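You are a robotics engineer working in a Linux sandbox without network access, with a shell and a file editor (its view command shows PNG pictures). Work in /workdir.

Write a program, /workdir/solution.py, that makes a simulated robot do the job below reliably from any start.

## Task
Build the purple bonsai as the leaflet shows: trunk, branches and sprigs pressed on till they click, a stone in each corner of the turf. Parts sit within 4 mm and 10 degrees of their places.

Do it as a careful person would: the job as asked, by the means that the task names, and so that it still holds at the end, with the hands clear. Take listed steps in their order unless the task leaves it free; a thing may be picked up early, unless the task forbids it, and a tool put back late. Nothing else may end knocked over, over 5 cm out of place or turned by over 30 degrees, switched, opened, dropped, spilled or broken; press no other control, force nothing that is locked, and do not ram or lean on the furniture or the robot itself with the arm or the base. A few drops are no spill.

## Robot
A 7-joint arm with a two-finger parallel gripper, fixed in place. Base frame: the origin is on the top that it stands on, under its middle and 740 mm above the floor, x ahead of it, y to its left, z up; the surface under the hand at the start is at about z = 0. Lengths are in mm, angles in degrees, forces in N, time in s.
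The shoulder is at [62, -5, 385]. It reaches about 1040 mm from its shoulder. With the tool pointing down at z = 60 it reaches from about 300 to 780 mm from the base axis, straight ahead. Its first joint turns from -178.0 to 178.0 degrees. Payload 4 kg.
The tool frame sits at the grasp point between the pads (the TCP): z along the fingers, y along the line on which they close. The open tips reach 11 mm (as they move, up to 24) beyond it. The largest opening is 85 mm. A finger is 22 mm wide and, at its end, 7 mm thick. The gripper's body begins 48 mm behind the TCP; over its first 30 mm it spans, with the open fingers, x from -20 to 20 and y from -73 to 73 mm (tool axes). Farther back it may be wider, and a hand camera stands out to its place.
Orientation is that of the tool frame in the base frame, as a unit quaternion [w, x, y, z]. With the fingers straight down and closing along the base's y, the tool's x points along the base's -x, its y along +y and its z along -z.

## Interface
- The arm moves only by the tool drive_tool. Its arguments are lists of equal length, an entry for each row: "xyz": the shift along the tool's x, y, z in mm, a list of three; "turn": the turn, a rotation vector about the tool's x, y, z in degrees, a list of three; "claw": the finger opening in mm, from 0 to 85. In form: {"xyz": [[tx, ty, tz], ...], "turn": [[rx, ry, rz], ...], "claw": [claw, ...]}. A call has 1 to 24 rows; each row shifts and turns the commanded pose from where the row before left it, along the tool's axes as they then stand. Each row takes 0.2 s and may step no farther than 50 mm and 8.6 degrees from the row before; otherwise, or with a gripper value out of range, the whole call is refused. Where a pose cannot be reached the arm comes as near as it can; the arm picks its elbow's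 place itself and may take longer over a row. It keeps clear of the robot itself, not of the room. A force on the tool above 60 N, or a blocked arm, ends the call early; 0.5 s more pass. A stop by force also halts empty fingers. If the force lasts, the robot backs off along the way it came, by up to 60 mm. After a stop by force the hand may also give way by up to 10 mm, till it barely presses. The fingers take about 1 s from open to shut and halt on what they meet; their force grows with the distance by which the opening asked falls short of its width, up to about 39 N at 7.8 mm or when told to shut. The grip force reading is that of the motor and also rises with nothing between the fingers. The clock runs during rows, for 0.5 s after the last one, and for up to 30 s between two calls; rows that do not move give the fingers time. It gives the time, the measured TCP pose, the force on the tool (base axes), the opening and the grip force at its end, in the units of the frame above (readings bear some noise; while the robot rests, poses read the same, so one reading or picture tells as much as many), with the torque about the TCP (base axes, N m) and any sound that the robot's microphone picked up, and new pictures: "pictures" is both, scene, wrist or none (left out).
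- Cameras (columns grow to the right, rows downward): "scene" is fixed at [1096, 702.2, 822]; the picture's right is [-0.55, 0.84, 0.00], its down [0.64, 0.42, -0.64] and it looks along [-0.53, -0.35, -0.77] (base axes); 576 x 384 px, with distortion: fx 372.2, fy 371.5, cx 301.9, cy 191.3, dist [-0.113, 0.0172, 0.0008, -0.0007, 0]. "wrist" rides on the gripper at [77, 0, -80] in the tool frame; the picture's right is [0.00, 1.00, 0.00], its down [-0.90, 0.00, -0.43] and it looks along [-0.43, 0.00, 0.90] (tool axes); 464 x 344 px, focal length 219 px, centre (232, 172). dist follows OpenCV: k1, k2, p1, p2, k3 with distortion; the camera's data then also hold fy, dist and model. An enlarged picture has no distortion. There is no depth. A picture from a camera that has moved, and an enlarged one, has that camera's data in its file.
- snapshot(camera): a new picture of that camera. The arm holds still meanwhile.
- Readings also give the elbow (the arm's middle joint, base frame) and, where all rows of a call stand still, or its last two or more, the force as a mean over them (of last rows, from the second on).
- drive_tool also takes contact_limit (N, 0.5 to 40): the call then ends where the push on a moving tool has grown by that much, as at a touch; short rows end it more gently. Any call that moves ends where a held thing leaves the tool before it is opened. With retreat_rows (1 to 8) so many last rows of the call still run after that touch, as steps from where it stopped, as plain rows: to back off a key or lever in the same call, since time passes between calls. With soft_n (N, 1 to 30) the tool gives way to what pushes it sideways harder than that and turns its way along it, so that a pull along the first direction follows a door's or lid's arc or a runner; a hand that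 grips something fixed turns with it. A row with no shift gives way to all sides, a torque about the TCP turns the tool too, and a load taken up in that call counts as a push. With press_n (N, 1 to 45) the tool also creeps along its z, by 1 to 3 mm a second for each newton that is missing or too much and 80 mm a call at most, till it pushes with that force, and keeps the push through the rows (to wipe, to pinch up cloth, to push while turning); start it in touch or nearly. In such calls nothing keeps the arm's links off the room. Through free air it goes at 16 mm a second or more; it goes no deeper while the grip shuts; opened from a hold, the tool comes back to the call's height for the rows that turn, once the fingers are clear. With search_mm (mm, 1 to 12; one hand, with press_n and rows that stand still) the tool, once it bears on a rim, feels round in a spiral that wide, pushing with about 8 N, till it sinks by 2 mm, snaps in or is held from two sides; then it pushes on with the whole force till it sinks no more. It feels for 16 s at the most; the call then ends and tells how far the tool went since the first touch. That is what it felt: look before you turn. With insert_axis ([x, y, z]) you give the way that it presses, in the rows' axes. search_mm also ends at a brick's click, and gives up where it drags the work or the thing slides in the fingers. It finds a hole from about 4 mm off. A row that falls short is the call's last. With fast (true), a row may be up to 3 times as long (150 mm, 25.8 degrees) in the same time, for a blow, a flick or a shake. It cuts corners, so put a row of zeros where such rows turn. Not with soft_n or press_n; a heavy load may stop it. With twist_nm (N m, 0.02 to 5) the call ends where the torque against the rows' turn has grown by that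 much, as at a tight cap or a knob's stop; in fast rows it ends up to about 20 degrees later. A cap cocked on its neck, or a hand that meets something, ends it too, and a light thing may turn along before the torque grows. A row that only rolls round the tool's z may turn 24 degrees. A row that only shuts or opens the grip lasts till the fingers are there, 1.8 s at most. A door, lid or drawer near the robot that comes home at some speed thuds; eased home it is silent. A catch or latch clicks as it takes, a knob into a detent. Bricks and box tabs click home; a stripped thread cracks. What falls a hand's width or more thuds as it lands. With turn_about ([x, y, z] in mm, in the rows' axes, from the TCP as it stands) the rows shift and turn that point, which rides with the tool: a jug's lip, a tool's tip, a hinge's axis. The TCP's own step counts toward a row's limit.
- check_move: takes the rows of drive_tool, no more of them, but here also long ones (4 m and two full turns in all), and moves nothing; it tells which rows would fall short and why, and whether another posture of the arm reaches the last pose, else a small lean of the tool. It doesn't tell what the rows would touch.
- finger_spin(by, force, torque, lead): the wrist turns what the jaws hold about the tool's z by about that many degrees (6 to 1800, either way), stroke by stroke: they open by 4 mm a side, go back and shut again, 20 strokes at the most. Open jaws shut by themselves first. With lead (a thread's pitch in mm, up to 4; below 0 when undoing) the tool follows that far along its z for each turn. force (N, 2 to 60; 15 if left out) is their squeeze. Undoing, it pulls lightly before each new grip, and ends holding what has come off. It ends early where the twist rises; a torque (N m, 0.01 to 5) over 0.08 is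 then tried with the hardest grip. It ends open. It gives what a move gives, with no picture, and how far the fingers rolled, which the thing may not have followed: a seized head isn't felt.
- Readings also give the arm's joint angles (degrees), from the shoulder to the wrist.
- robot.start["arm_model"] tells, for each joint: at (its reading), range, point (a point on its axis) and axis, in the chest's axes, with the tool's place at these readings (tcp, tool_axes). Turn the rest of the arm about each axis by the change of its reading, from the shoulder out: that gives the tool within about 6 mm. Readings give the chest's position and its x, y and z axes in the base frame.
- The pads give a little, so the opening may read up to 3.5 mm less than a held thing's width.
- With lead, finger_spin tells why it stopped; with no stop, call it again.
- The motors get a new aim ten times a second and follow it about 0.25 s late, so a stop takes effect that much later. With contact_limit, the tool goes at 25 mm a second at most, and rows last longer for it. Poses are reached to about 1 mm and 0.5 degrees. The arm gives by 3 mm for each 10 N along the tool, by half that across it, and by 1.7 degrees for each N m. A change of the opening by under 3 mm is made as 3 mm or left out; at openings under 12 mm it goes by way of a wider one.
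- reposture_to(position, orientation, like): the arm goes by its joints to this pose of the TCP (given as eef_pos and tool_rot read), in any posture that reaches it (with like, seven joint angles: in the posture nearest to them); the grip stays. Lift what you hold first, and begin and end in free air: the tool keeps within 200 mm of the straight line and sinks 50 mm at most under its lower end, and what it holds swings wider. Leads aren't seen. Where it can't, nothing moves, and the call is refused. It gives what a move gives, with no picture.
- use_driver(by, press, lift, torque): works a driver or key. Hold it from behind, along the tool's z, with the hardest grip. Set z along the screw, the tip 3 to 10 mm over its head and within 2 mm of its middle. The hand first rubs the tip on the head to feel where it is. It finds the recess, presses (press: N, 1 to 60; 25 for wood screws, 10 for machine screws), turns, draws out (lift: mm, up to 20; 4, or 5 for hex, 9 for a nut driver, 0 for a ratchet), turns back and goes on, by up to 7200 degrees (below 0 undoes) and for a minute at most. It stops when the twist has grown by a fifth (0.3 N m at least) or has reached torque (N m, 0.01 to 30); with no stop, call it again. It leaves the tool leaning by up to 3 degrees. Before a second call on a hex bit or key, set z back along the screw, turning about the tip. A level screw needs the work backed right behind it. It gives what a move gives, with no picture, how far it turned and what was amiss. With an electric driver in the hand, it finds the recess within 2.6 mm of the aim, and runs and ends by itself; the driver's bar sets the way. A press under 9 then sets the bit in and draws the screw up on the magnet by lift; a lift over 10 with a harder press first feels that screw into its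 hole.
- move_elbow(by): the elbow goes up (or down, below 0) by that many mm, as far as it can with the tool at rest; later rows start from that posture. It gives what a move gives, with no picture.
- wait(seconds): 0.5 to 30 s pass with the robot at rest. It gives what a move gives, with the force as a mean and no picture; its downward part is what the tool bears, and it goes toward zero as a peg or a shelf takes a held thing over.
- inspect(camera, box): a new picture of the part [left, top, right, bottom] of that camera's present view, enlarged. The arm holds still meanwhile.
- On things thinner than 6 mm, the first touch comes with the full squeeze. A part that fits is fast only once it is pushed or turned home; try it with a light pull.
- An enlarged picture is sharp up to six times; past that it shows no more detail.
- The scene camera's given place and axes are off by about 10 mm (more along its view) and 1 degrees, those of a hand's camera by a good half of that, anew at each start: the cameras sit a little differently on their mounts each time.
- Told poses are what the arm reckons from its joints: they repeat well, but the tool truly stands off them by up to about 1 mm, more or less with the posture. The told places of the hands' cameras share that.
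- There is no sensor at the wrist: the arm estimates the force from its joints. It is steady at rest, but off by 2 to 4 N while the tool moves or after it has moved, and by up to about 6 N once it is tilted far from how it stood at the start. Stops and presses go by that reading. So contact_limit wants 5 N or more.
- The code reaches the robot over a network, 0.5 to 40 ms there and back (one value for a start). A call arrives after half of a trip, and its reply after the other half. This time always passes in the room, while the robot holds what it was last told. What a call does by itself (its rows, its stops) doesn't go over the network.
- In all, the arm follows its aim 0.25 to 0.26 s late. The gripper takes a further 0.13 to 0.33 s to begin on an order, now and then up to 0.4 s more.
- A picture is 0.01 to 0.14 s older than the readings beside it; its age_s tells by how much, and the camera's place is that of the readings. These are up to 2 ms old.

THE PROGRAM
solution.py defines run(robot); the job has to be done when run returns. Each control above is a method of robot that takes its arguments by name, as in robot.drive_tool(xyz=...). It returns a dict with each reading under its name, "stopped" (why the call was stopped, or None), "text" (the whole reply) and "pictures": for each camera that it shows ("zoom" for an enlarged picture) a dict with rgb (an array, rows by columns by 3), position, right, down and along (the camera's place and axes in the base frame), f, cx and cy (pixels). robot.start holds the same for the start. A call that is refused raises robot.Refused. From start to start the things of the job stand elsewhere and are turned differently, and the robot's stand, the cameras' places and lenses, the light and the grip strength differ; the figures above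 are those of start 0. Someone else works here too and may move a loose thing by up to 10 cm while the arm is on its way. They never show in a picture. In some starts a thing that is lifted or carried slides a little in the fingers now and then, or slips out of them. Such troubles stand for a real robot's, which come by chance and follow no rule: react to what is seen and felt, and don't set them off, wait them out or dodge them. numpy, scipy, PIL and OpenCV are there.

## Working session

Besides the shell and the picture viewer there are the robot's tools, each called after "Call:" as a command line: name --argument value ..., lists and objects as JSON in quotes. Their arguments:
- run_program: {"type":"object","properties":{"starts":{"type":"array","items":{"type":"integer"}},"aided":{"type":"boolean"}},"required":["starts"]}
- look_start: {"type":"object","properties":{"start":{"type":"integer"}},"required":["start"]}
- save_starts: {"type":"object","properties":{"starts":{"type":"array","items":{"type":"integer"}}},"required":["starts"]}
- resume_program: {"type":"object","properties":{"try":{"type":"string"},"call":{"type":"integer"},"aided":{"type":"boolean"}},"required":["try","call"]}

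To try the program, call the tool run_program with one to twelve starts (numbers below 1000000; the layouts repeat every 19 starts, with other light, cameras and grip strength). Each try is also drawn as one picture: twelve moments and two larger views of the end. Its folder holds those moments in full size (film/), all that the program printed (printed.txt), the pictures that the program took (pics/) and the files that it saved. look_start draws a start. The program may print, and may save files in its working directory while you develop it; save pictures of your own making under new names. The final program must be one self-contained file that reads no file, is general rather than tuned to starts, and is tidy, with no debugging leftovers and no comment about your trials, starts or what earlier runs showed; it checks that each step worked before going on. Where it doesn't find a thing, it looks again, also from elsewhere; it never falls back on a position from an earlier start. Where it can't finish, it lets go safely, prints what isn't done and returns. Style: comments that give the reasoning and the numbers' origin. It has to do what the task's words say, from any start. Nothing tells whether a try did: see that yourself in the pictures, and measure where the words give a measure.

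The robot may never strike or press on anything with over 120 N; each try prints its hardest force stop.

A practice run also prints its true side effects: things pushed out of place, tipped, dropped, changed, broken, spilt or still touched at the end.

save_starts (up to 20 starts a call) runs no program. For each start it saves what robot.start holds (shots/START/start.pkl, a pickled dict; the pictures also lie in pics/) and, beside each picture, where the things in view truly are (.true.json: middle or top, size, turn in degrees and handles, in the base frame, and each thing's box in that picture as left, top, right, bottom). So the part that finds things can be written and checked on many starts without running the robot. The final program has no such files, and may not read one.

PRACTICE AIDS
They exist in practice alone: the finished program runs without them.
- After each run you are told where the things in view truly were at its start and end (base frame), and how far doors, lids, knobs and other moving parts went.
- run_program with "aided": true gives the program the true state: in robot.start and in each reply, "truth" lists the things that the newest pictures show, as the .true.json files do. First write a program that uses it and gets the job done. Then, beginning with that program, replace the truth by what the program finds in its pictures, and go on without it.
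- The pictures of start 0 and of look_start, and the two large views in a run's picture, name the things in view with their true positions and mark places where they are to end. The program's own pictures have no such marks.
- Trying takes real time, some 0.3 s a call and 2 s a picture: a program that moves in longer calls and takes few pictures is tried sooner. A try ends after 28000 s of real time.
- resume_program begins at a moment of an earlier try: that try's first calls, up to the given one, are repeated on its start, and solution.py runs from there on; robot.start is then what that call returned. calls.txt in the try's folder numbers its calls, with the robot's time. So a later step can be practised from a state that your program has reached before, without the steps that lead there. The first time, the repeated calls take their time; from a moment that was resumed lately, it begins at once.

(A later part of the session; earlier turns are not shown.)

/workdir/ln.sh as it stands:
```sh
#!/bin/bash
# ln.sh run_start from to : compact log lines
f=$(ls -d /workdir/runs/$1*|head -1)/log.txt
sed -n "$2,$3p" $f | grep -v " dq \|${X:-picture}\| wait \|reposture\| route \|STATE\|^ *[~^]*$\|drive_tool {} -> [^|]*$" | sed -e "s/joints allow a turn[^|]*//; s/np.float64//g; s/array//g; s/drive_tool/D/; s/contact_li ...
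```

```bash
cd /workdir && ./ln.sh 030_start0 740 930 | cut -c1-170
```

```text
 527 bring [2.8] 0
 536 in hand tries 1 score 0.66
 536 in hand [-0.5 0. 0.3] [-0.6 -1.2 -0.6] match 0.67 123
 536 truth [616.0, 243.0, 202.0] -176.0 1 err [ 0.8 -3.4 3. ] az 0 tilt 2
 539 line up: held [ 0.7 0.1 -0.5] [-0.8 2.9 -1.1] match 0.70 [ 76 178] target [ 1.9 -0.3 0.5] match 0.40 [48 48] pic 80
 539 truth [616.0, 243.0, 182.0] -176.0 1 err [ 1.2 -1.6 1.1] az 3 tilt 2
 544 D {'cl': 6} -> t582 [590.1, 230.2, 177.0] F[-0.3, 0.1, -0.5] w13.3 | stopped in row 13
 544 touch at [ 0.9 -0.2 1.2]
 546 in hand tries 1 score 0.86
 546 sits True 3.7 3.6
 549 presses [1.8 1.8 1.9 1.9] 1
 557 D {'cl': 10} -> t601 [562.9, 240.4, 182.9] F[1.5, -0.8, 0.1] w20.6 
 561 D {'press_n': 8, } -> t604 [563.0, 240.6, 182.7] F[-2.2, -2.3, 8.1] w0.0 
 561 pressed 8 -0.4
 563 D {'press_n': 14, } -> t606 [563.0, 240.7, 182.6] F[-4.7, -3.1, 14.9] w0.0 
 563 pressed 14 -0.5
 565 D {'press_n': 20, } -> t607 [563.0, 240.7, 182.5] F[-6.5, -4.2, 19.8] w0.0 
 565 pressed 20 -0.6
 567 D {'press_n': 27, } -> t608 [563.0, 240.8, 182.4] F[-9.0, -5.3, 26.6] w0.0 
 567 pressed 27 -0.7
 569 D {'press_n': 35, } -> t610 [563.1, 240.7, 182.1] F[-12.0, -6.9, 35.0] w0.0 
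 569 pressed 35 -1.0
 571 D {'press_n': 45, } -> t611 [563.2, 240.9, 182.0] F[-15.9, -8.7, 45.0] w0.0 
 571 pressed 45 -1.1
 588 check [-0.7 1.2 0.1] [-0.3 -1.4 0.2] match 0.31 0.55 base [0.2 0.6 0.1]
 588 truth [621.0, 238.0, 161.0] 179.0 6 err [-2.4 0.6 1.6] az 0 tilt 1
 600 check [-1.1 0.8 0.2] [ 0.2 -2.2 -1.3] match 0.47 0.55 base [0.1 0.7 0.2]
 600 truth [621.0, 238.0, 161.0] 179.0 6 err [-1.5 0.1 1.1] az -1 tilt 2
 600 TROUBLE the long branch does not click
 600 presses [1.6 1.7 1.8 1.8] 1
 608 D {'cl': 10} -> t660 [566.1, 239.1, 183.2] F[1.0, 0.9, 1.4] w20.6 
 612 D {'press_n': 8, } -> t662 [565.8, 239.8, 183.9] F[-3.1, 0.5, 8.9] w0.0 
 612 pressed 8 -0.4
 614 D {'press_n': 14, } -> t664 [565.8, 239.8, 183.8] F[-4.9, -0.4, 14.1] w0.0 
 614 pressed 14 -0.5
 616 D {'press_n': 20, } -> t665 [565.8, 240.0, 183.5] F[-7.2, -1.5, 20.9] w0.0 
 616 pressed 20 -0.8
 619 D {'press_n': 27, } -> t666 [565.8, 240.0, 183.4] F[-9.4, -2.5, 27.5] w0.0 
 619 pressed 27 -0.9
 621 D {'press_n': 35, } -> t668 [565.9, 240.1, 183.3] F[-12.4, -4.0, 35.8] w0.0 
 621 pressed 35 -1.0
 623 D {'press_n': 45, } -> t669 [565.9, 240.2, 183.2] F[-16.0, -5.8, 45.5] w0.0 
 623 pressed 45 -1.1
 643 check [0.2 1.8 0.7] [-0.6 -1.1 0.4] match 0.47 0.54 base [ 0.7 0.7 -0.1]
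 643 truth [621.0, 236.0, 161.0] 179.0 7 err [-0.5 0.4 0.6] az -1 tilt 3
 643 TROUBLE the long branch does not click
 643 presses [1.4 1.4 1.6 1.7] 8
 649 D {'cl': 10} -> t697 [566.9, 237.1, 184.4] F[2.1, 1.1, 0.3] w20.6 
 652 D {'press_n': 8, } -> t700 [566.8, 237.7, 184.7] F[-3.1, 0.4, 8.4] w0.0 
 652 pressed 8 -0.2
 655 D {'press_n': 14, } -> t702 [566.9, 237.8, 184.6] F[-5.3, -0.6, 15.0] w0.0 
 655 pressed 14 -0.3
 657 D {'press_n': 20, } -> t703 [566.9, 238.5, 184.5] F[-6.7, -0.9, 19.7] w0.0 
 657 pressed 20 -0.4
 658 D {'press_n': 27, } -> t704 [566.8, 239.0, 184.3] F[-8.4, -1.7, 27.7] w0.0 
 658 pressed 27 -0.6
 661 D {'press_n': 35, } -> t706 [566.8, 239.5, 184.1] F[-11.8, -2.4, 35.9] w0.0 
 661 pressed 35 -0.8
 663 D {'press_n': 45, } -> t707 [564.3, 239.5, 181.5] F[-19.0, -4.0, 44.4] w0.0 | heard: snap
 663 pressed 45 -3.4
 683 check [ 1.8 -0.7 0.1] [ 0.5 1.4 -0.1] match 0.64 0.60 base [1.2 0.7 0.1]
```

```bash
cd /workdir && cat src/39_limbs.py | cut -c1-220; cat src/30_hand.py; ./ln.sh 030_start2 800 990 | cut -c1-170 | grep -v "press_n': \(14\|27\|35\)\|pressed \(14\|27\|35\)"
```

```text
# ---------------------------------------------------------------- the parts
# All sizes were measured on the parts, by fitting these shapes to enlarged pictures from several sides; the places
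# on the planter are those of the leaflet's view from above. A part's origin is the mouth of its socket, z is up.

# The limbs of the black parts, as chains of balls (x, y, z, radius).
TRUNK_LIMBS = [
    [(-3.4, -1.3, 41.5, 12.8), (-4.1, 2.3, 48.9, 12.3), (-3.1, 4.9, 56.5, 11.7), (-0.3, 5.3, 64.2, 11.1),
     (3, 3.3, 71.7, 10.4), (4.7, 0.2, 79.4, 9.6), (5.2, -2.8, 87.3, 9.1), (6.4, -5.1, 95.3, 8.9),
     (4.5, -6.3, 103.1, 8.5), (2.3, -6.7, 111.8, 8.3), (1.3, -7.6, 120.5, 7.8), (-0.4, -8.1, 128.8, 7.4),
     (0, -9.4, 136.2, 6.4), (-0.3, -10.3, 143.8, 5), (-0.5, -11.2, 153.1, 4.4), (0.6, -12.8, 162.2, 3.9)],
    [(-2, 3, 59.7, 9.8), (6.8, 1.3, 59.8, 9.1), (15.5, 0, 60.1, 8.4), (24.1, -0.4, 61.6, 7.7),
     (32.7, -0.3, 63.8, 6.7), (40.9, 1.1, 67.3, 4.7), (48.7, 2.7, 71.5, 2.4)],
    [(0.1, 11, 63.1, 10.5), (2.1, 15.4, 69.1, 9.2), (2.5, 20.2, 75.1, 8.2), (0.8, 26, 80.2, 7.5),
     (-1.4, 32.7, 83.7, 7.1), (-2.3, 39, 88, 6.6), (-2.4, 45.3, 92.8, 6.1)],
    [(-5.5, -4.5, 41.4, 12.2), (-13.7, -2.5, 41.7, 10.7), (-21.8, -0.4, 41.9, 9.2), (-30.6, 0.8, 44.4, 7.5),
     (-38.6, 1.9, 48.7, 5.6)]]
LONG_LIMBS = [
    [(-5.4, -1.1, 21.3, 5.3), (1.6, -0.4, 26, 5.9), (9.1, -0.8, 30.5, 6.4), (17.7, -0.8, 33.8, 6.4),
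     (26.6, 0, 35, 6.3), (34.7, -0.1, 36.3, 6.3), (43.3, -0.6, 35.1, 5.7), (51.9, -1.5, 33.4, 5.4),
     (59.7, -1.2, 30.9, 5.8), (68.2, -1.5, 28.9, 5.7), (77.8, -2.6, 28, 5.6), (87.4, -0.7, 27.3, 5.1),
     (95.2, -0.6, 29.8, 4.7), (101.2, 1.2, 34.3, 4.4)],
    [(41.3, 3.7, 34.3, 2.9), (45, 10.5, 35.7, 4), (49.9, 16.7, 37.7, 5), (53, 23.6, 40, 4.4),
     (55, 29.4, 44.1, 3.4), (58.2, 34.5, 49.3, 2.8)],
    [(41.4, -2.3, 35.9, 4.2), (43.8, -9.4, 37.8, 4.3), (45.7, -17, 40.8, 4.3), (47.7, -23.3, 45.1, 3.5),
     (50.5, -29.9, 49.5, 3.2), (52.1, -35.7, 55.5, 3.4)]]
SHORT_LIMBS = [
    [(-0.2, -5, 24.5, 5.4), (6.1, -2.1, 28.6, 5.7), (13, -0.5, 32, 6), (21.1, -0.6, 33.4, 6.2),
     (30.5, -0.2, 32.2, 6.5), (39.7, -1, 31.4, 6.6), (47.5, -1.9, 28.7, 5.5), (56.1, -1.9, 27.7, 5),
     (64.4, -1.3, 24.7, 5), (73.5, -1, 23.9, 4.5), (80.3, -0.5, 27, 4.4), (85.1, 0.7, 33, 3.7)],
    [(33.2, -5.3, 32.6, 3.6), (33.8, -12.9, 35.2, 3.9), (34, -19.3, 38.7, 4.2), (37.4, -26.7, 42.7, 3.5),
     (40.2, -33, 48.7, 2.6)],
    [(32.5, 3.5, 32.4, 3.1), (33.1, 9.7, 35.9, 4.2), (36.2, 15.3, 39.2, 4.7), (38.5, 22.2, 43.3, 3.9),
     (40.6, 29.3, 47.8, 3.1), (42.8, 35.8, 53, 3.4)]]
FORKED_LIMBS = [
    [(-3.4, 3.7, 21.2, 6), (2.4, 0.8, 26.4, 6.4), (8.9, -0.6, 30.4, 6.6), (17.7, -1.7, 32.6, 6.4),
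     (26.4, -1.3, 32.2, 5.9), (34.7, -2.1, 31.1, 5.9), (43.9, -2.3, 29.8, 5.4), (53.3, -2, 28.2, 4.9),
     (61.6, -0.7, 26.4, 4.4), (68.3, 1.2, 28.3, 4), (73, -1.5, 35.1, 3.5)],
    [(25.1, -10.5, 35.9, 4.2), (25.3, -15.8, 39, 4.8), (26.9, -22.9, 44.8, 4.1), (29.4, -29.4, 50, 3.6),
     (32, -34.3, 56.2, 3.3)],
    [(19.6, -3.3, 33.8, 5.2), (21.4, 4.8, 34.9, 4.3), (23.2, 12.6, 35.9, 3.7), (24.1, 19.7, 39.6, 3.5),
     (25.5, 25.3, 45.7, 3.7), (27.7, 30.5, 52.9, 3.9)]]
# The stone's corners in tenths of a mm, fitted to its outlines from all sides. Its pointed end is at -x.
STONE_CORNERS = 0.1 * np.array([
    (61,-102,6), (-60,-99,11), (108,-68,12), (-107,67,14), (-103,-63,22), (148,86,51), (107,-117,52), (-145,82,55),
    (144,-82,55), (170,43,55), (-55,-130,56), (103,110,57), (-100,104,61), (-100,-103,61), (-162,0,67),
    (-176,-17,100), (-163,-50,100), (-140,79,100), (118,121,100), (153,92,100), (156,-95,100), (174,56,100),
    (177,-57,100), (182,-18,100), (-169,0,138), (0,131,140), (-165,-41,142), (168,-42,144), (-106,-114,146),
    (56,135,146), (-56,-135,147), (147,85,147), (107,118,148), (107,-117,148), (150,-88,150), (-57,90,176),
    (108,68,188), (-135,-24,190), (0,111,191), (61,101,192), (-110,-70,193), (110,-70,193), (-62,-103,196),
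    (62,-103,196), (-73,0,214), (52,41,218), (53,-42,222), (-53,-42,223)])


# ---------------------------------------------------------------- the gripper

def tip_depth(opening):
    """How far the fingertips reach beyond the TCP: they ride on 57 mm links, from 11 mm when open to 24 when shut."""
    return np.sqrt(57.15 ** 2 - (opening / 2 - 5.5) ** 2) - 32.55


@lru_cache(None)
def hand_boxes(opening):
    """The hand as boxes (low corner, high corner) in the tool frame, measured in pictures of it. Pads come first."""
    h, t = opening / 2, tip_depth(opening)
    finger = [[(-11, h, t - 38), (11, h + 6.5, t)],  # pad
              [(-8, h + 6.5, t - 38), (8, h + 12.7, t - 8)],  # the finger behind it
              [(-19.5, h, t - 56), (19.5, h + 17, t - 38)],  # inner knuckle
              [(-14, h + 17, t - 56), (14, h + 33, t - 39)],  # outer knuckle
              [(-20, h, -95), (20, max(h + 33, 66), t - 56)]]  # linkage
    boxes = []
    for low, high in finger:
        boxes += [[low, high], [(low[0], -high[1], low[2]), (high[0], -low[1], high[2])]]
    boxes += [[(-20, -43, -95), (20, 43, -48)],  # palm
              [(-32, -40, -100), (32, 40, -62)],  # housing
              [(-38, -38, -250), (38, 38, -92)],  # wrist
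              [(-57, -19, -122), (-36, 19, -80)],  # box on the wrist's back
              [(36, -20, -125), (101, 20, -74)],  # hand camera and its bracket
              [(30, -47, -178), (82, 47, -125)]]  # the arm's own camera housing
    return np.array(boxes, float)


@lru_cache(None)
def hand_corners(opening):
    return np.vstack([block(*box.T) for box in hand_boxes(opening)])


def hand_body(opening):
    """The fingers and the palm as the hand camera sees them: they hide a little more than their boxes."""
    solids = [block(*zip(low - 1, high + 1)) for low, high in hand_boxes(round(opening))[:8]]
    solids.append(block((-20, 26), (-85, 85), (-56, -46)))
    return screen_of(solids, held=True)


def robot_body(kin, q, opening):
    """The whole robot as the scene camera sees it, with room for that camera's own error."""
    tool, points, _ = kin.chain(q)
    ball = np.vstack([drum(0, 0, -45, 45, 40, count=8), ring([0, 0, 0], 60, 8)])
    joints = [[60, 0, 140], points[1], points[3], points[5], tool[:3, 3] - 220 * tool[:3, 2]]
    solids = [np.vstack([ball + a, ball + b]) for a, b in zip(joints, joints[1:])]
    solids += [apply(tool, block(*zip(low - 3, high + 3))) for low, high in hand_boxes(round(opening))]
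    solids += [block((-97, 123), (-135, 220), (50, 104)), drum(-55, 175, 100, 600, 35, count=8)]
    return screen_of(solids)


def gap_to_balls(tools, opening, balls, boxes=slice(None), most=40.0):
    """For each tool pose, the least distance (up to `most`) from the hand's boxes to the balls (x, y, z, radius)."""
    gaps = np.full(len(tools), most)
    low, high = hand_boxes(opening)[boxes].astype(np.float32).transpose(1, 0, 2)
    for first in range(0, len(tools), 256):
        some = tools[first:first + 256]
        local = apply(inv(some), balls[:, :3]).astype(np.float32)
        roomy = (most + balls[:, 3:]).astype(np.float32)
        which, ball = np.nonzero(np.all((local > low.min(0) - roomy) & (local < high.max(0) + roomy), -1))
        points, least = local[which, ball], np.full(len(which), np.inf, np.float32)
        for a, b in zip(low, high):
            outside = np.maximum(np.maximum(a - points, points - b), 0)
            least = np.minimum(least, np.einsum("nk,nk->n", outside, outside))
        np.minimum.at(gaps, first + which, np.sqrt(least) - balls[ball, 3])
    return gaps


 561 D {'cl': 25} -> t627 [344.0, 150.4, 73.3] F[0.5, -3.2, 1.0] w20.8 
 563 in hand tries 1 score 0.69
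 563 in hand [-0.3 -0.7 -0.5] [-0.4 -0.1 0.4] match 0.71 379
 563 truth [322.0, 188.0, 72.0] -61.0 7 err [ 0.4 0.1 -0. ] az 119 tilt 7
 564 watch [-2.6 -0.7 0. ] 0.3 match 0.48 311
 564 bring [5.3] 0
 576 in hand tries 1 score 0.70
 576 in hand [ 0.4 -0.3 0.2] [0.3 0.3 0.1] match 0.71 373
 576 truth [624.0, 242.0, 202.0] -179.0 0 err [ 1.2 -0.5 0.1] az 1 tilt 0
 579 line up: held [0.1 0.7 0.3] [-0.5 0.2 -0.4] match 0.73 [245 9] target [ 0.4 0.8 -0.2] match 0.37 [12 43] pic 83
 579 truth [624.0, 242.0, 183.0] -179.0 0 err [ 1.1 -0.5 0.4] az 1 tilt 0
 583 D {'cl': 6} -> t644 [581.7, 241.8, 169.4] F[0.3, 1.3, 0.8] w20.8 | stopped in row 9
 583 touch at [-0.3 0.1 10.3]
 584 D {'press_n': 7, } -> t645 [582.0, 242.1, 163.7] F[-0.5, -0.8, 2.1] w20.8 
 584 pushed to [-0. 0.4 4.6]
 587 D {'press_n': 9, } -> t648 [581.6, 242.1, 160.8] F[-2.0, -0.5, 8.0] w20.8 
 587 pressed 9 -3.2
 589 D {'press_n': 13, } -> t649 [581.7, 242.2, 160.6] F[-3.5, -1.2, 13.0] w20.8 
 589 pressed 13 -3.4
 591 D {'press_n': 17, } -> t650 [581.7, 242.2, 160.5] F[-5.3, -2.1, 18.1] w20.8 
 591 pressed 17 -3.5
 598 in hand tries 1 score 0.71
 598 sits True 2.3 0.8
 601 presses [1.2 1.4 1.5 1.7] 1
 605 D {'cl': 10} -> t664 [571.4, 241.5, 182.4] F[1.0, -0.5, 3.0] w20.3 
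 608 D {'press_n': 8, } -> t666 [571.1, 241.8, 183.4] F[-4.0, -2.0, 8.7] w0.0 
 608 pressed 8 -0.2
 613 D {'press_n': 20, } -> t669 [571.2, 241.9, 183.3] F[-8.0, -4.0, 20.2] w0.0 
 613 pressed 20 -0.3
 619 D {'press_n': 45, } -> t673 [571.1, 242.4, 183.0] F[-16.7, -8.2, 44.8] w0.0 
 619 pressed 45 -0.6
 639 check [-1.4 0.7 -0.3] [-1.1 -1.5 0.5] match 0.39 0.54 base [-0.8 -0.4 0.1]
 639 truth [627.0, 242.0, 161.0] -179.0 7 err [-0.7 -1.9 0.5] az 1 tilt 2
 639 TROUBLE the long branch does not click
 639 presses [1.4 1.6 1.7 1.7] 1
 647 D {'cl': 10} -> t706 [574.4, 239.9, 182.0] F[0.2, -0.1, 3.1] w20.8 
 650 D {'press_n': 8, } -> t708 [573.2, 240.6, 184.3] F[-2.5, -0.4, 8.4] w0.0 
 650 pressed 8 -0.1
 654 D {'press_n': 20, } -> t711 [573.2, 240.9, 184.0] F[-6.9, -2.7, 20.1] w0.0 
 654 pressed 20 -0.4
 661 D {'press_n': 45, } -> t715 [573.5, 241.3, 183.9] F[-17.5, -6.7, 45.2] w0.0 
 661 pressed 45 -0.5
 681 check [-0.3 -0. 0.2] [-0.8 -0.7 0.2] match 0.49 0.52 base [-0.5 -0.3 0.1]
 681 truth [627.0, 242.0, 161.0] -179.0 6 err [ 0.4 -2.1 0. ] az 2 tilt 3
 681 TROUBLE the long branch does not click
 681 presses [1.7 1.7 1.9 2. ] 7
 686 D {'cl': 10} -> t743 [580.4, 239.8, 181.0] F[-1.8, -2.0, 0.8] w20.8 
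 689 D {'press_n': 8, } -> t746 [580.4, 239.9, 180.9] F[-4.3, -3.3, 7.6] w14.0 
 689 pressed 8 -0.1
 693 D {'press_n': 20, } -> t748 [580.5, 240.7, 179.5] F[-7.8, -3.7, 19.3] w14.0 
 693 pressed 20 -1.5
 700 D {'press_n': 45, } -> t752 [580.7, 241.3, 179.1] F[-16.9, -8.1, 45.1] w14.0 
 700 pressed 45 -1.9
 702 D {} -> t753 [580.3, 241.2, 178.3] F[-13.5, -4.2, 31.7] w14.0 | heard: snap
```

```bash
cd /workdir && ./ln.sh 030_start2 2085 2240 | cut -c1-170 | grep -v "D {"
```

```text
1621 touch at [-0.1 -4.4 4.3]
1622 pushed to [-0.2 -4.4 4.2]
1626 pressed 9 0.0
1628 pressed 13 -0.1
1630 pressed 17 -0.1
1632 pressed 22 -0.1
1634 pressed 28 -0.2
1643 pin shows [(-1.0), (1.0)]
1647 in hand tries 1 score 1.00
1647 in hand [-0.1 -0.1 0.1] [ 0. -0.2 -0.1] match 1.00 32
1647 truth [676.0, 245.0, 201.0] 49.0 0 err [-43.7 -43.2 30.7] az -89 tilt 2
1649 line up: held [ 0.2 -0.1 -0.1] [ 0.2 -0.3 0.1] match 0.95 [44 8] target [ 0.2 -0.4 0.1] match 0.71 [ 0 35] pic 187
1649 truth [676.0, 245.0, 201.0] 49.0 0 err [-42.7 -38.1 32.4] az -89 tilt 2
1653 touch at [ 0.4 -0.5 16.6]
1654 pushed to [ 0.5 -0.5 16.5]
1660 touch at [-0.1 -2. 16.5]
1663 pushed to [ 0. -2. 16.4]
1669 touch at [ 0.3 2.8 16.4]
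1672 pushed to [ 0.4 2.8 16.3]
1678 touch at [ 2.5 -0.2 16.1]
1680 pushed to [ 2.6 -0.2 16. ]
1686 touch at [-1.3 -0.3 16.3]
1688 pushed to [-1.3 -0.3 16.2]
1696 touch at [-0.8 -3.4 16.2]
1698 pushed to [-0.7 -3.4 16.1]
1705 touch at [ 0.5 3.5 16.5]
1707 pushed to [ 1.1 3.2 16.5]
1712 in hand tries 1 score 0.97
1712 in hand [-0.4 -0. 0.1] [-0.2 -0.4 -0.1] match 0.97 32
1712 truth [677.0, 245.0, 201.0] 49.0 0 err [-42.6 -35.6 35.3] az -89 tilt 2
1714 line up: held [ 0.3 -0. -0.2] [ 0.1 0.3 -0. ] match 1.00 [38 9] target [ 0.3 -0.5 0.1] match 0.73 [ 0 35] pic 190
1714 truth [677.0, 245.0, 201.0] 49.0 0 err [-44.3 -37.8 30.3] az -89 tilt 3
1718 touch at [-0.2 1.1 16.3]
1719 pushed to [ 0.3 0.3 16.3]
1724 touch at [ 0.2 -2. 16.6]
1726 pushed to [ 0.3 -2.1 16.5]
1732 touch at [ 0.1 1.1 16.3]
1733 pushed to [ 0.2 1.1 16.2]
1739 touch at [ 2.3 0.4 16.4]
1741 pushed to [ 2.4 0.4 16.3]
1747 touch at [-2.1 -0.6 16.5]
1750 pushed to [-2. -0.6 16.4]
1755 touch at [ 0.2 -3.4 16.3]
1757 pushed to [ 0.4 -4.9 11.1]
1765 touch at [ 0.4 -1.1 16. ]
1767 pushed to [ 1.4 -1.2 8.8]
1773 in hand tries 1 score 0.99
1773 in hand [-1.2 0.1 0.3] [-0. -1.2 -0.1] match 1.00 30
1773 truth [677.0, 245.0, 201.0] 49.0 0 err [-42.4 -40.9 39.5] az -89 tilt 2
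1773 TROUBLE the sprig 3 on the long branch does not go on
1775 bring [43.2 43.4 43.7 46.3] 102
```

```bash
cd /workdir && ./ln.sh 030_start2 2010 2086 | cut -c1-170; cat tmp/v1.py; python tmp/v1.py 030_start2 187 188 190 191
```

```text
1542 truth [364.0, 199.0, 21.0] -147.0 90 err [-374. 194.4 0.4] az 121 tilt 90
1544 D {'cl': 7} -> t1578 [11.6, 407.1, 28.4] F[3.0, -1.4, 1.7] w56.4 
1550 D {'cl': 25} -> t1584 [11.7, 407.4, 68.3] F[0.3, -2.4, -3.0] w32.5 
1551 in hand tries 1 score 0.98
1551 in hand [ 1.1 -1.4 0.2] [23.3 0.2 38.4] match 1.00 30
1551 truth [364.0, 199.0, 21.0] -147.0 90 err [-374.5 193.2 40.4] az -66 tilt 91
1552 watch [ 0.1 0.1 -0. ] 0.2 match 0.60 636
1552 bring [2.2 4.4 inf inf] 18
1571 in hand tries 1 score 0.99
1571 in hand [-1.2 0.1 0.1] [-0.5 -1.1 0.2] match 1.00 32
1571 truth [571.0, 174.0, 255.0] 34.0 0 err [61.5 32.2 0.6] az -89 tilt 2
1573 line up: held [ 0.6 0.1 -1.1] [-0.5 0.7 0.3] match 1.00 [58 13] target [-0. -1.4 0.2] match 0.71 [ 0 37] pic 182
1573 truth [676.0, 245.0, 201.0] 49.0 0 err [-42.9 -37.5 34.5] az -89 tilt 3
1578 D {'cl': 6} -> t1607 [635.3, 211.9, 257.3] F[-1.2, -3.0, 1.3] w43.7 | stopped in row 5
1578 touch at [ 0.1 0.3 16.5]
1579 D {'press_n': 7, } -> t1608 [635.3, 211.9, 257.2] F[-2.0, -3.4, 6.5] w43.7 
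1579 pushed to [ 0.1 0.3 16.4]
1586 D {'cl': 6} -> t1613 [635.6, 209.8, 257.1] F[-0.9, -2.3, -0.8] w43.7 | stopped in row 6
1586 touch at [ 0.4 -1.8 16.3]
1588 D {'press_n': 7, } -> t1614 [635.8, 209.8, 256.9] F[-2.8, -2.7, 7.7] w43.7 
1588 pushed to [ 0.6 -1.8 16.1]
1594 D {'cl': 6} -> t1619 [635.0, 212.8, 257.3] F[-0.6, -2.8, 0.7] w43.7 | stopped in row 6
1594 touch at [-0.2 1.2 16.5]
1596 D {'press_n': 7, } -> t1620 [635.2, 212.8, 257.2] F[-2.2, -3.5, 7.7] w43.7 
1596 pushed to [ 0. 1.2 16.4]
1602 D {'cl': 6} -> t1624 [636.4, 211.5, 257.2] F[-0.5, -3.7, 3.0] w43.7 | stopped in row 5
1602 touch at [ 1.2 -0.1 16.4]
1604 D {'press_n': 7, } -> t1626 [637.0, 211.8, 257.1] F[-1.0, -4.3, 6.6] w43.7 
1604 pushed to [ 1.8 0.2 16.3]
1610 D {'cl': 6} -> t1631 [634.5, 211.7, 257.2] F[0.6, -2.6, 1.6] w43.7 | stopped in row 6
1610 touch at [-0.7 0.1 16.4]
1612 D {'press_n': 7, } -> t1632 [634.2, 211.6, 257.1] F[2.0, -1.9, 6.4] w43.7 
1612 pushed to [-1. -0. 16.3]
1621 D {'cl': 6} -> t1638 [635.1, 207.2, 245.1] F[0.5, -1.9, 3.9] w43.7 | stopped in row 10
1621 touch at [-0.1 -4.4 4.3]
1622 D {'press_n': 7, } -> t1639 [635.0, 207.2, 245.0] F[0.4, -2.8, 6.9] w43.7 
from dev import *
import sys
V=resumed(sys.argv[1])
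ims=[]
for k in map(int,sys.argv[2:]):
    v=V[k]; im=(255*(v.rgb[...,::-1]/255)**0.7).astype(np.uint8); im=cv2.resize(im,(464,344)); cv2.putText(im,str(k)+' '+v.tag,(5,15),0,.5,(0,255,255)); ims.append(im)
n=3 if len(ims)!=4 else 2
while len(ims)%n and len(ims)>n: ims.append(0*ims[0])
cv2.imwrite('tmp/a.png',np.vstack([np.hstack(ims[k:k+n]) for k in range(0,len(ims),n)]))
```

View /workdir/tmp/a.png

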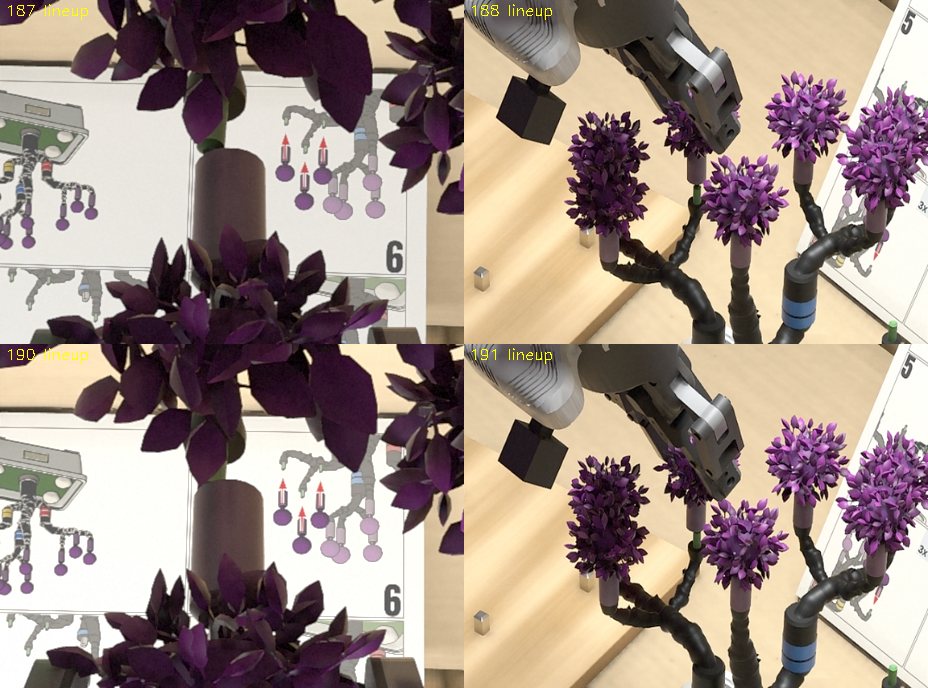

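```bash
cd /workdir && sed -n 2022,2062p runs/030_start2/log.txt | cut -c1-150; cat src/70_find.py | sed -n 1,200p
```

```text
1552 picture 180 watch f1601
1552 watch [ 0.1  0.1 -0. ] 0.2 match 0.60 636
1552 bring [2.2 4.4 inf inf] 18
1553 route 3 miss 0.0 [32. 61.  0. 35. 24. 99. 60.]
1556 reposture_to {} -> t1588 [129.8, 400.4, 269.4] F[2.2, -0.2, -0.4] w32.5 
1556    dq [-2.  0. -3. -0.  2. -0. -2.] dt 1.9 [ 72.  77.  -2.  70. -32.  88. 153.] [ 66.  53.   1.  69. -20. 103. 138.]
1558 reposture_to {} -> t1590 [377.7, 298.2, 468.9] F[-2.1, -2.4, 0.1] w32.5 
1558    dq [-2. -0. -4. -0.  1.  0. -1.] dt 2.1 [ 64.  53.  -3.  69. -18. 103. 136.] [ 60.  29.  15.  61.   8. 106. 150.]
1561 reposture_to {} -> t1592 [434.7, 4.4, 723.1] F[-0.4, -3.7, 0.4] w32.5 
1561    dq [-3.  0. -3. -0. -0.  0.  0.] dt 2.7 [ 58.  28.  11.  61.   9. 106. 149.] [ 56.   4.  33.  53.  34. 109. 165.]
1564 reposture_to {} -> t1595 [528.1, 116.3, 632.8] F[-2.4, -4.4, 1.2] w32.5 
1564    dq [-1.  0. -2. -0.  1.  0. -0.] dt 2.7 [ 53.   4.  30.  53.  34. 109. 165.] [ 46.  23.  20.  47.  31. 106. 130.]
1566 reposture_to {} -> t1598 [602.6, 185.9, 477.3] F[-0.6, -4.1, 0.9] w32.5 
1566    dq [ 0. -0.  1.  0. -1. -0.  0.] dt 3.1 [ 45.  23.  18.  47.  32. 106. 130.] [ 39.  42.  10.  41.  27. 103.  95.]
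1569 reposture_to {} -> t1601 [633.9, 213.1, 282.1] F[-0.8, -1.7, -0.6] w43.7 
1569    dq [ 0.  0.  1. -0. -1.  0.  0.] dt 3.1 [ 40.  42.  11.  41.  26. 102.  96.] [32. 61.  0. 35. 24. 99. 60.]
1570 wait {'seconds': 0.5} -> t1602 [633.9, 213.1, 282.0] F[-0.8, -1.6, -0.5] w43.7 
1571 picture 181 held f489
1571    in hand tries 1 score 0.99
1571 in hand [-1.2  0.1  0.1] [-0.5 -1.1  0.2] match 1.00 32
1571    truth [571.0, 174.0, 255.0] 34.0 0 err [61.5 32.2  0.6] az -89 tilt 2
1572 drive_tool {} -> t1604 [634.8, 213.3, 261.4] F[-1.9, -2.7, 0.6] w43.7 joints allow a turn about the tool's z of: [250.0, -120.0]
1572 picture 182 lineup f874
1573 picture 183 lineup f2794
1573 line up: held [ 0.6  0.1 -1.1] [-0.5  0.7  0.3] match 1.00 [58 13] target [-0.  -1.4  0.2] match 0.71 [ 0 37] pic 182
1573    truth [676.0, 245.0, 201.0] 49.0 0 err [-42.9 -37.5  34.5] az -89 tilt 3
1575 drive_tool {} -> t1605 [635.3, 211.8, 257.2] F[-1.5, -2.8, 4.3] w43.7 joints allow a turn about the tool's z of: [250.0, -120.0]
1578 drive_tool {'contact_limit': 6} -> t1607 [635.3, 211.9, 257.3] F[-1.2, -3.0, 1.3] w43.7 joints allow a turn about the tool's z of: [250.0, -120.0
1578 touch at [ 0.1  0.3 16.5]
1579 drive_tool {'press_n': 7, 'insert_axis': [0.48030454353495466, 0.04436656505875311, 0.8759789685629253]} -> t1608 [635.3, 211.9, 257.2] F[-2.0, -
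1579 pushed to [ 0.1  0.3 16.4]
1581 wait {'seconds': 0.5} -> t1609 [635.4, 211.9, 257.2] F[-2.0, -3.4, 6.5] w43.7 
1582 drive_tool {} -> t1610 [635.2, 211.8, 258.0] F[-1.2, -2.8, -0.1] w43.7 joints allow a turn about the tool's z of: [250.0, -120.0]
1584 drive_tool {} -> t1611 [635.6, 210.0, 257.0] F[-1.4, -1.2, 2.0] w43.7 joints allow a turn about the tool's z of: [250.0, -120.0]
1586 drive_tool {'contact_limit': 6} -> t1613 [635.6, 209.8, 257.1] F[-0.9, -2.3, -0.8] w43.7 joints allow a turn about the tool's z of: [250.0, -120.
1586 touch at [ 0.4 -1.8 16.3]
1588 drive_tool {'press_n': 7, 'insert_axis': [0.4761844814718233, 0.04017660441151341, 0.8784271057198607]} -> t1614 [635.8, 209.8, 256.9] F[-2.8, -2
1588 pushed to [ 0.6 -1.8 16.1]
1589 wait {'seconds': 0.5} -> t1615 [635.8, 209.8, 256.9] F[-2.8, -2.7, 7.6] w43.7 
1590 drive_tool {} -> t1616 [635.7, 209.8, 257.0] F[-1.3, -2.6, 0.8] w43.7 joints allow a turn about the tool's z of: [250.0, -120.0]
1591 drive_tool {} -> t1617 [635.7, 211.9, 257.0] F[-0.1, -3.9, 2.4] w43.7 joints allow a turn about the tool's z of: [250.0, -120.0]
# ---------------------------------------------------------------- finding things
# A thing is first found by probes, points that should (weight > 0) or should not show a colour; then its outline is fitted.

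def probe_score(poses, probes, views):
    return sum(weight * view.probe(colour, apply(poses, points)).mean(-1) for view in views for colour, points, weight in probes)


def climb(poses, rate, play, pivot=np.zeros(3), seeds=8, rounds=7, tries=50):
    """Betters the best of these poses by ever smaller random steps. Returns poses and scores, the best first."""
    random = np.random.default_rng(0)
    scores = np.concatenate([rate(poses[k:k + 4000]) for k in range(0, len(poses), 4000)])
    poses = poses[np.argsort(-scores)[:seeds]]
    for k in range(rounds):
        six = random.normal(size=(len(poses), tries, 6)) * play * 0.7 ** k
        six[:, 0] = 0
        turns = rot(six[..., 3:].reshape(-1, 3)).reshape(len(poses), tries, 3, 3) @ poses[:, None, :3, :3]
        tried = pose(apply(poses, pivot)[:, None] + six[..., :3] - turns @ pivot, turns)
        scores = rate(tried.reshape(-1, 4, 4)).reshape(len(poses), tries)
        poses, scores = tried[np.arange(len(poses)), scores.argmax(1)], scores.max(1)
    order = np.argsort(-scores)
    return poses[order], scores[order]


def distinct(poses, count, mm, degrees):
    """The first few poses that differ from each other."""
    kept = []
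    for T in poses:
        if len(kept) < count and all(np.any(np.greater(gap(T, other), (mm, degrees))) for other in kept):
            kept.append(T)
    return kept


def level_poses(places, turn_step):
    """Upright poses at each of these places, turned every way."""
    turns = axis_turns(UP, np.arange(0, 360, turn_step))
    return pose(np.reshape(places, (-1, 1, 3)), turns).reshape(-1, 4, 4)


def around(place, reach, step):
    ticks = np.arange(-reach, reach + 1, step)
    return place + block(ticks, ticks, [0])


def sheet(across, up):
    """Points on the leaflet, which leans back by 30 degrees. Its origin is the middle of its lower edge; it faces -y."""
    return block(across, [0], up) @ np.array([EX, EY, heading(90, 60)])


def edge_probes(points, outward, steps):
    """Wood on the inside of an edge, and none outside it."""
    return [("wood", np.vstack([points + side * step * np.asarray(outward) for step in steps]), -0.5 * side) for side in (-1, 1)]


# The leaflet is 421 x 306 mm and stands about 460 mm behind the table's front edge, nearly square to it.
LEAFLET_PROBES = [("white", sheet(np.linspace(-196, 196, 9), np.linspace(16, 294, 7)), 1.0),
                  ("white", np.vstack([sheet((-226, 226), np.linspace(0, 306, 7)), sheet(np.linspace(-210, 210, 9), (-12, 322))]), -0.7),
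                  *edge_probes(block(np.linspace(-450, 450, 13), [-460], [0]), -EY, (25, 45, 70))]
# The table is 1280 x 700 mm. Its origin is the middle of its front edge; the robot stands at its +x end.
TABLE_HALF, TABLE_DEPTH = 640.0, 700.0
TABLE_PROBES = [*edge_probes(block(np.linspace(-600, 600, 25), [0], [0]), -EY, (4, 10, 20, 40)),
                *edge_probes(block([TABLE_HALF], np.linspace(30, 250, 6), [0]), EX, (8, 20, 50, 100)),
                *edge_probes(block([-TABLE_HALF], np.linspace(30, 600, 12), [0]), -EX, (8, 20, 50, 100))]
PLANTER_PROBES = [("green", block(np.linspace(-88, 88, 8), (-42, -26, 26, 42), [60]), 1.0),
                  ("white", np.vstack([block(np.linspace(-100, 100, 9), (-65.5, 65.5), [RIM]), block((-110.5, 110.5), (-40, 0, 40), [RIM])]), 1.0),
                  ("green", rounded(125, 80, 20, RIM), -0.5)]
DISC_PROBES = [("green", block((-25, -21, -17), (-6, 0, 6), [64.6]), -1.0), ("green", block((17, 21, 25), (-6, 0, 6), [62]), 1.0)]


def find_planter(views):
    """Near one of the largest green patches. Its two ends are not told apart yet."""
    places = [place * [1, 1, 0] for view in views for place in view.on_level(view.blobs("green", 60)[0][:4], 60)
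              if 200 < norm(place[:2]) < 1000]
    if not places:
        return None
    poses, scores = climb(level_poses([around(place, 30, 15) for place in places], 12),
                          lambda T: probe_score(T, PLANTER_PROBES, views), np.array([10, 10, 0, 0, 0, 6]), seeds=16, rounds=9)
    return poses[0] if scores[0] > 1.2 else None


def find_leaflet(views, planter):
    """It stands within 400 mm of the planter and faces it."""
    poses = level_poses(around(planter[:3, 3] * [1, 1, 0], 400, 40), 8)
    seen_from_it = apply(inv(poses), planter[:3, 3])
    poses = poses[(seen_from_it[:, 1] < -60) & (seen_from_it[:, 1] > -460)]
    poses, scores = climb(poses, lambda T: probe_score(T, LEAFLET_PROBES, views), np.array([25, 25, 0, 0, 0, 4]), seeds=16, rounds=9)
    return poses[0] if scores[0] > 0.8 else None


def find_table(views, leaflet):
    poses = leaflet @ pose(block(np.arange(-300, 301, 30), np.arange(-500, -420, 15), [0]))
    return climb(poses, lambda T: probe_score(T, TABLE_PROBES, views), np.array([20, 20, 0, 0, 0, 4]), rounds=9)[0][0]


def calibrate_scene(view, planter):
    """The scene camera's true pose: first by the planter's coarse place in its picture, then by its outline."""
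    seen = climb(planter @ pose(around(np.zeros(3), 60, 15)), lambda T: probe_score(T, PLANTER_PROBES, [view]),
                 np.array([10, 10, 0, 0, 0, 2]))[0][0]
    view.pose, view.play = shifted(view.pose, (planter - seen)[:3, 3]), SCENE_DOUBT
    body = Body(PLANTER.shape, planter)
    fit([body], [view], (12, 8, 5, 3, 2, 1.2, 0.8))
    log("scene match", body.match)  # DEV
    return view.fitted if body.match > 0.4 else None
```

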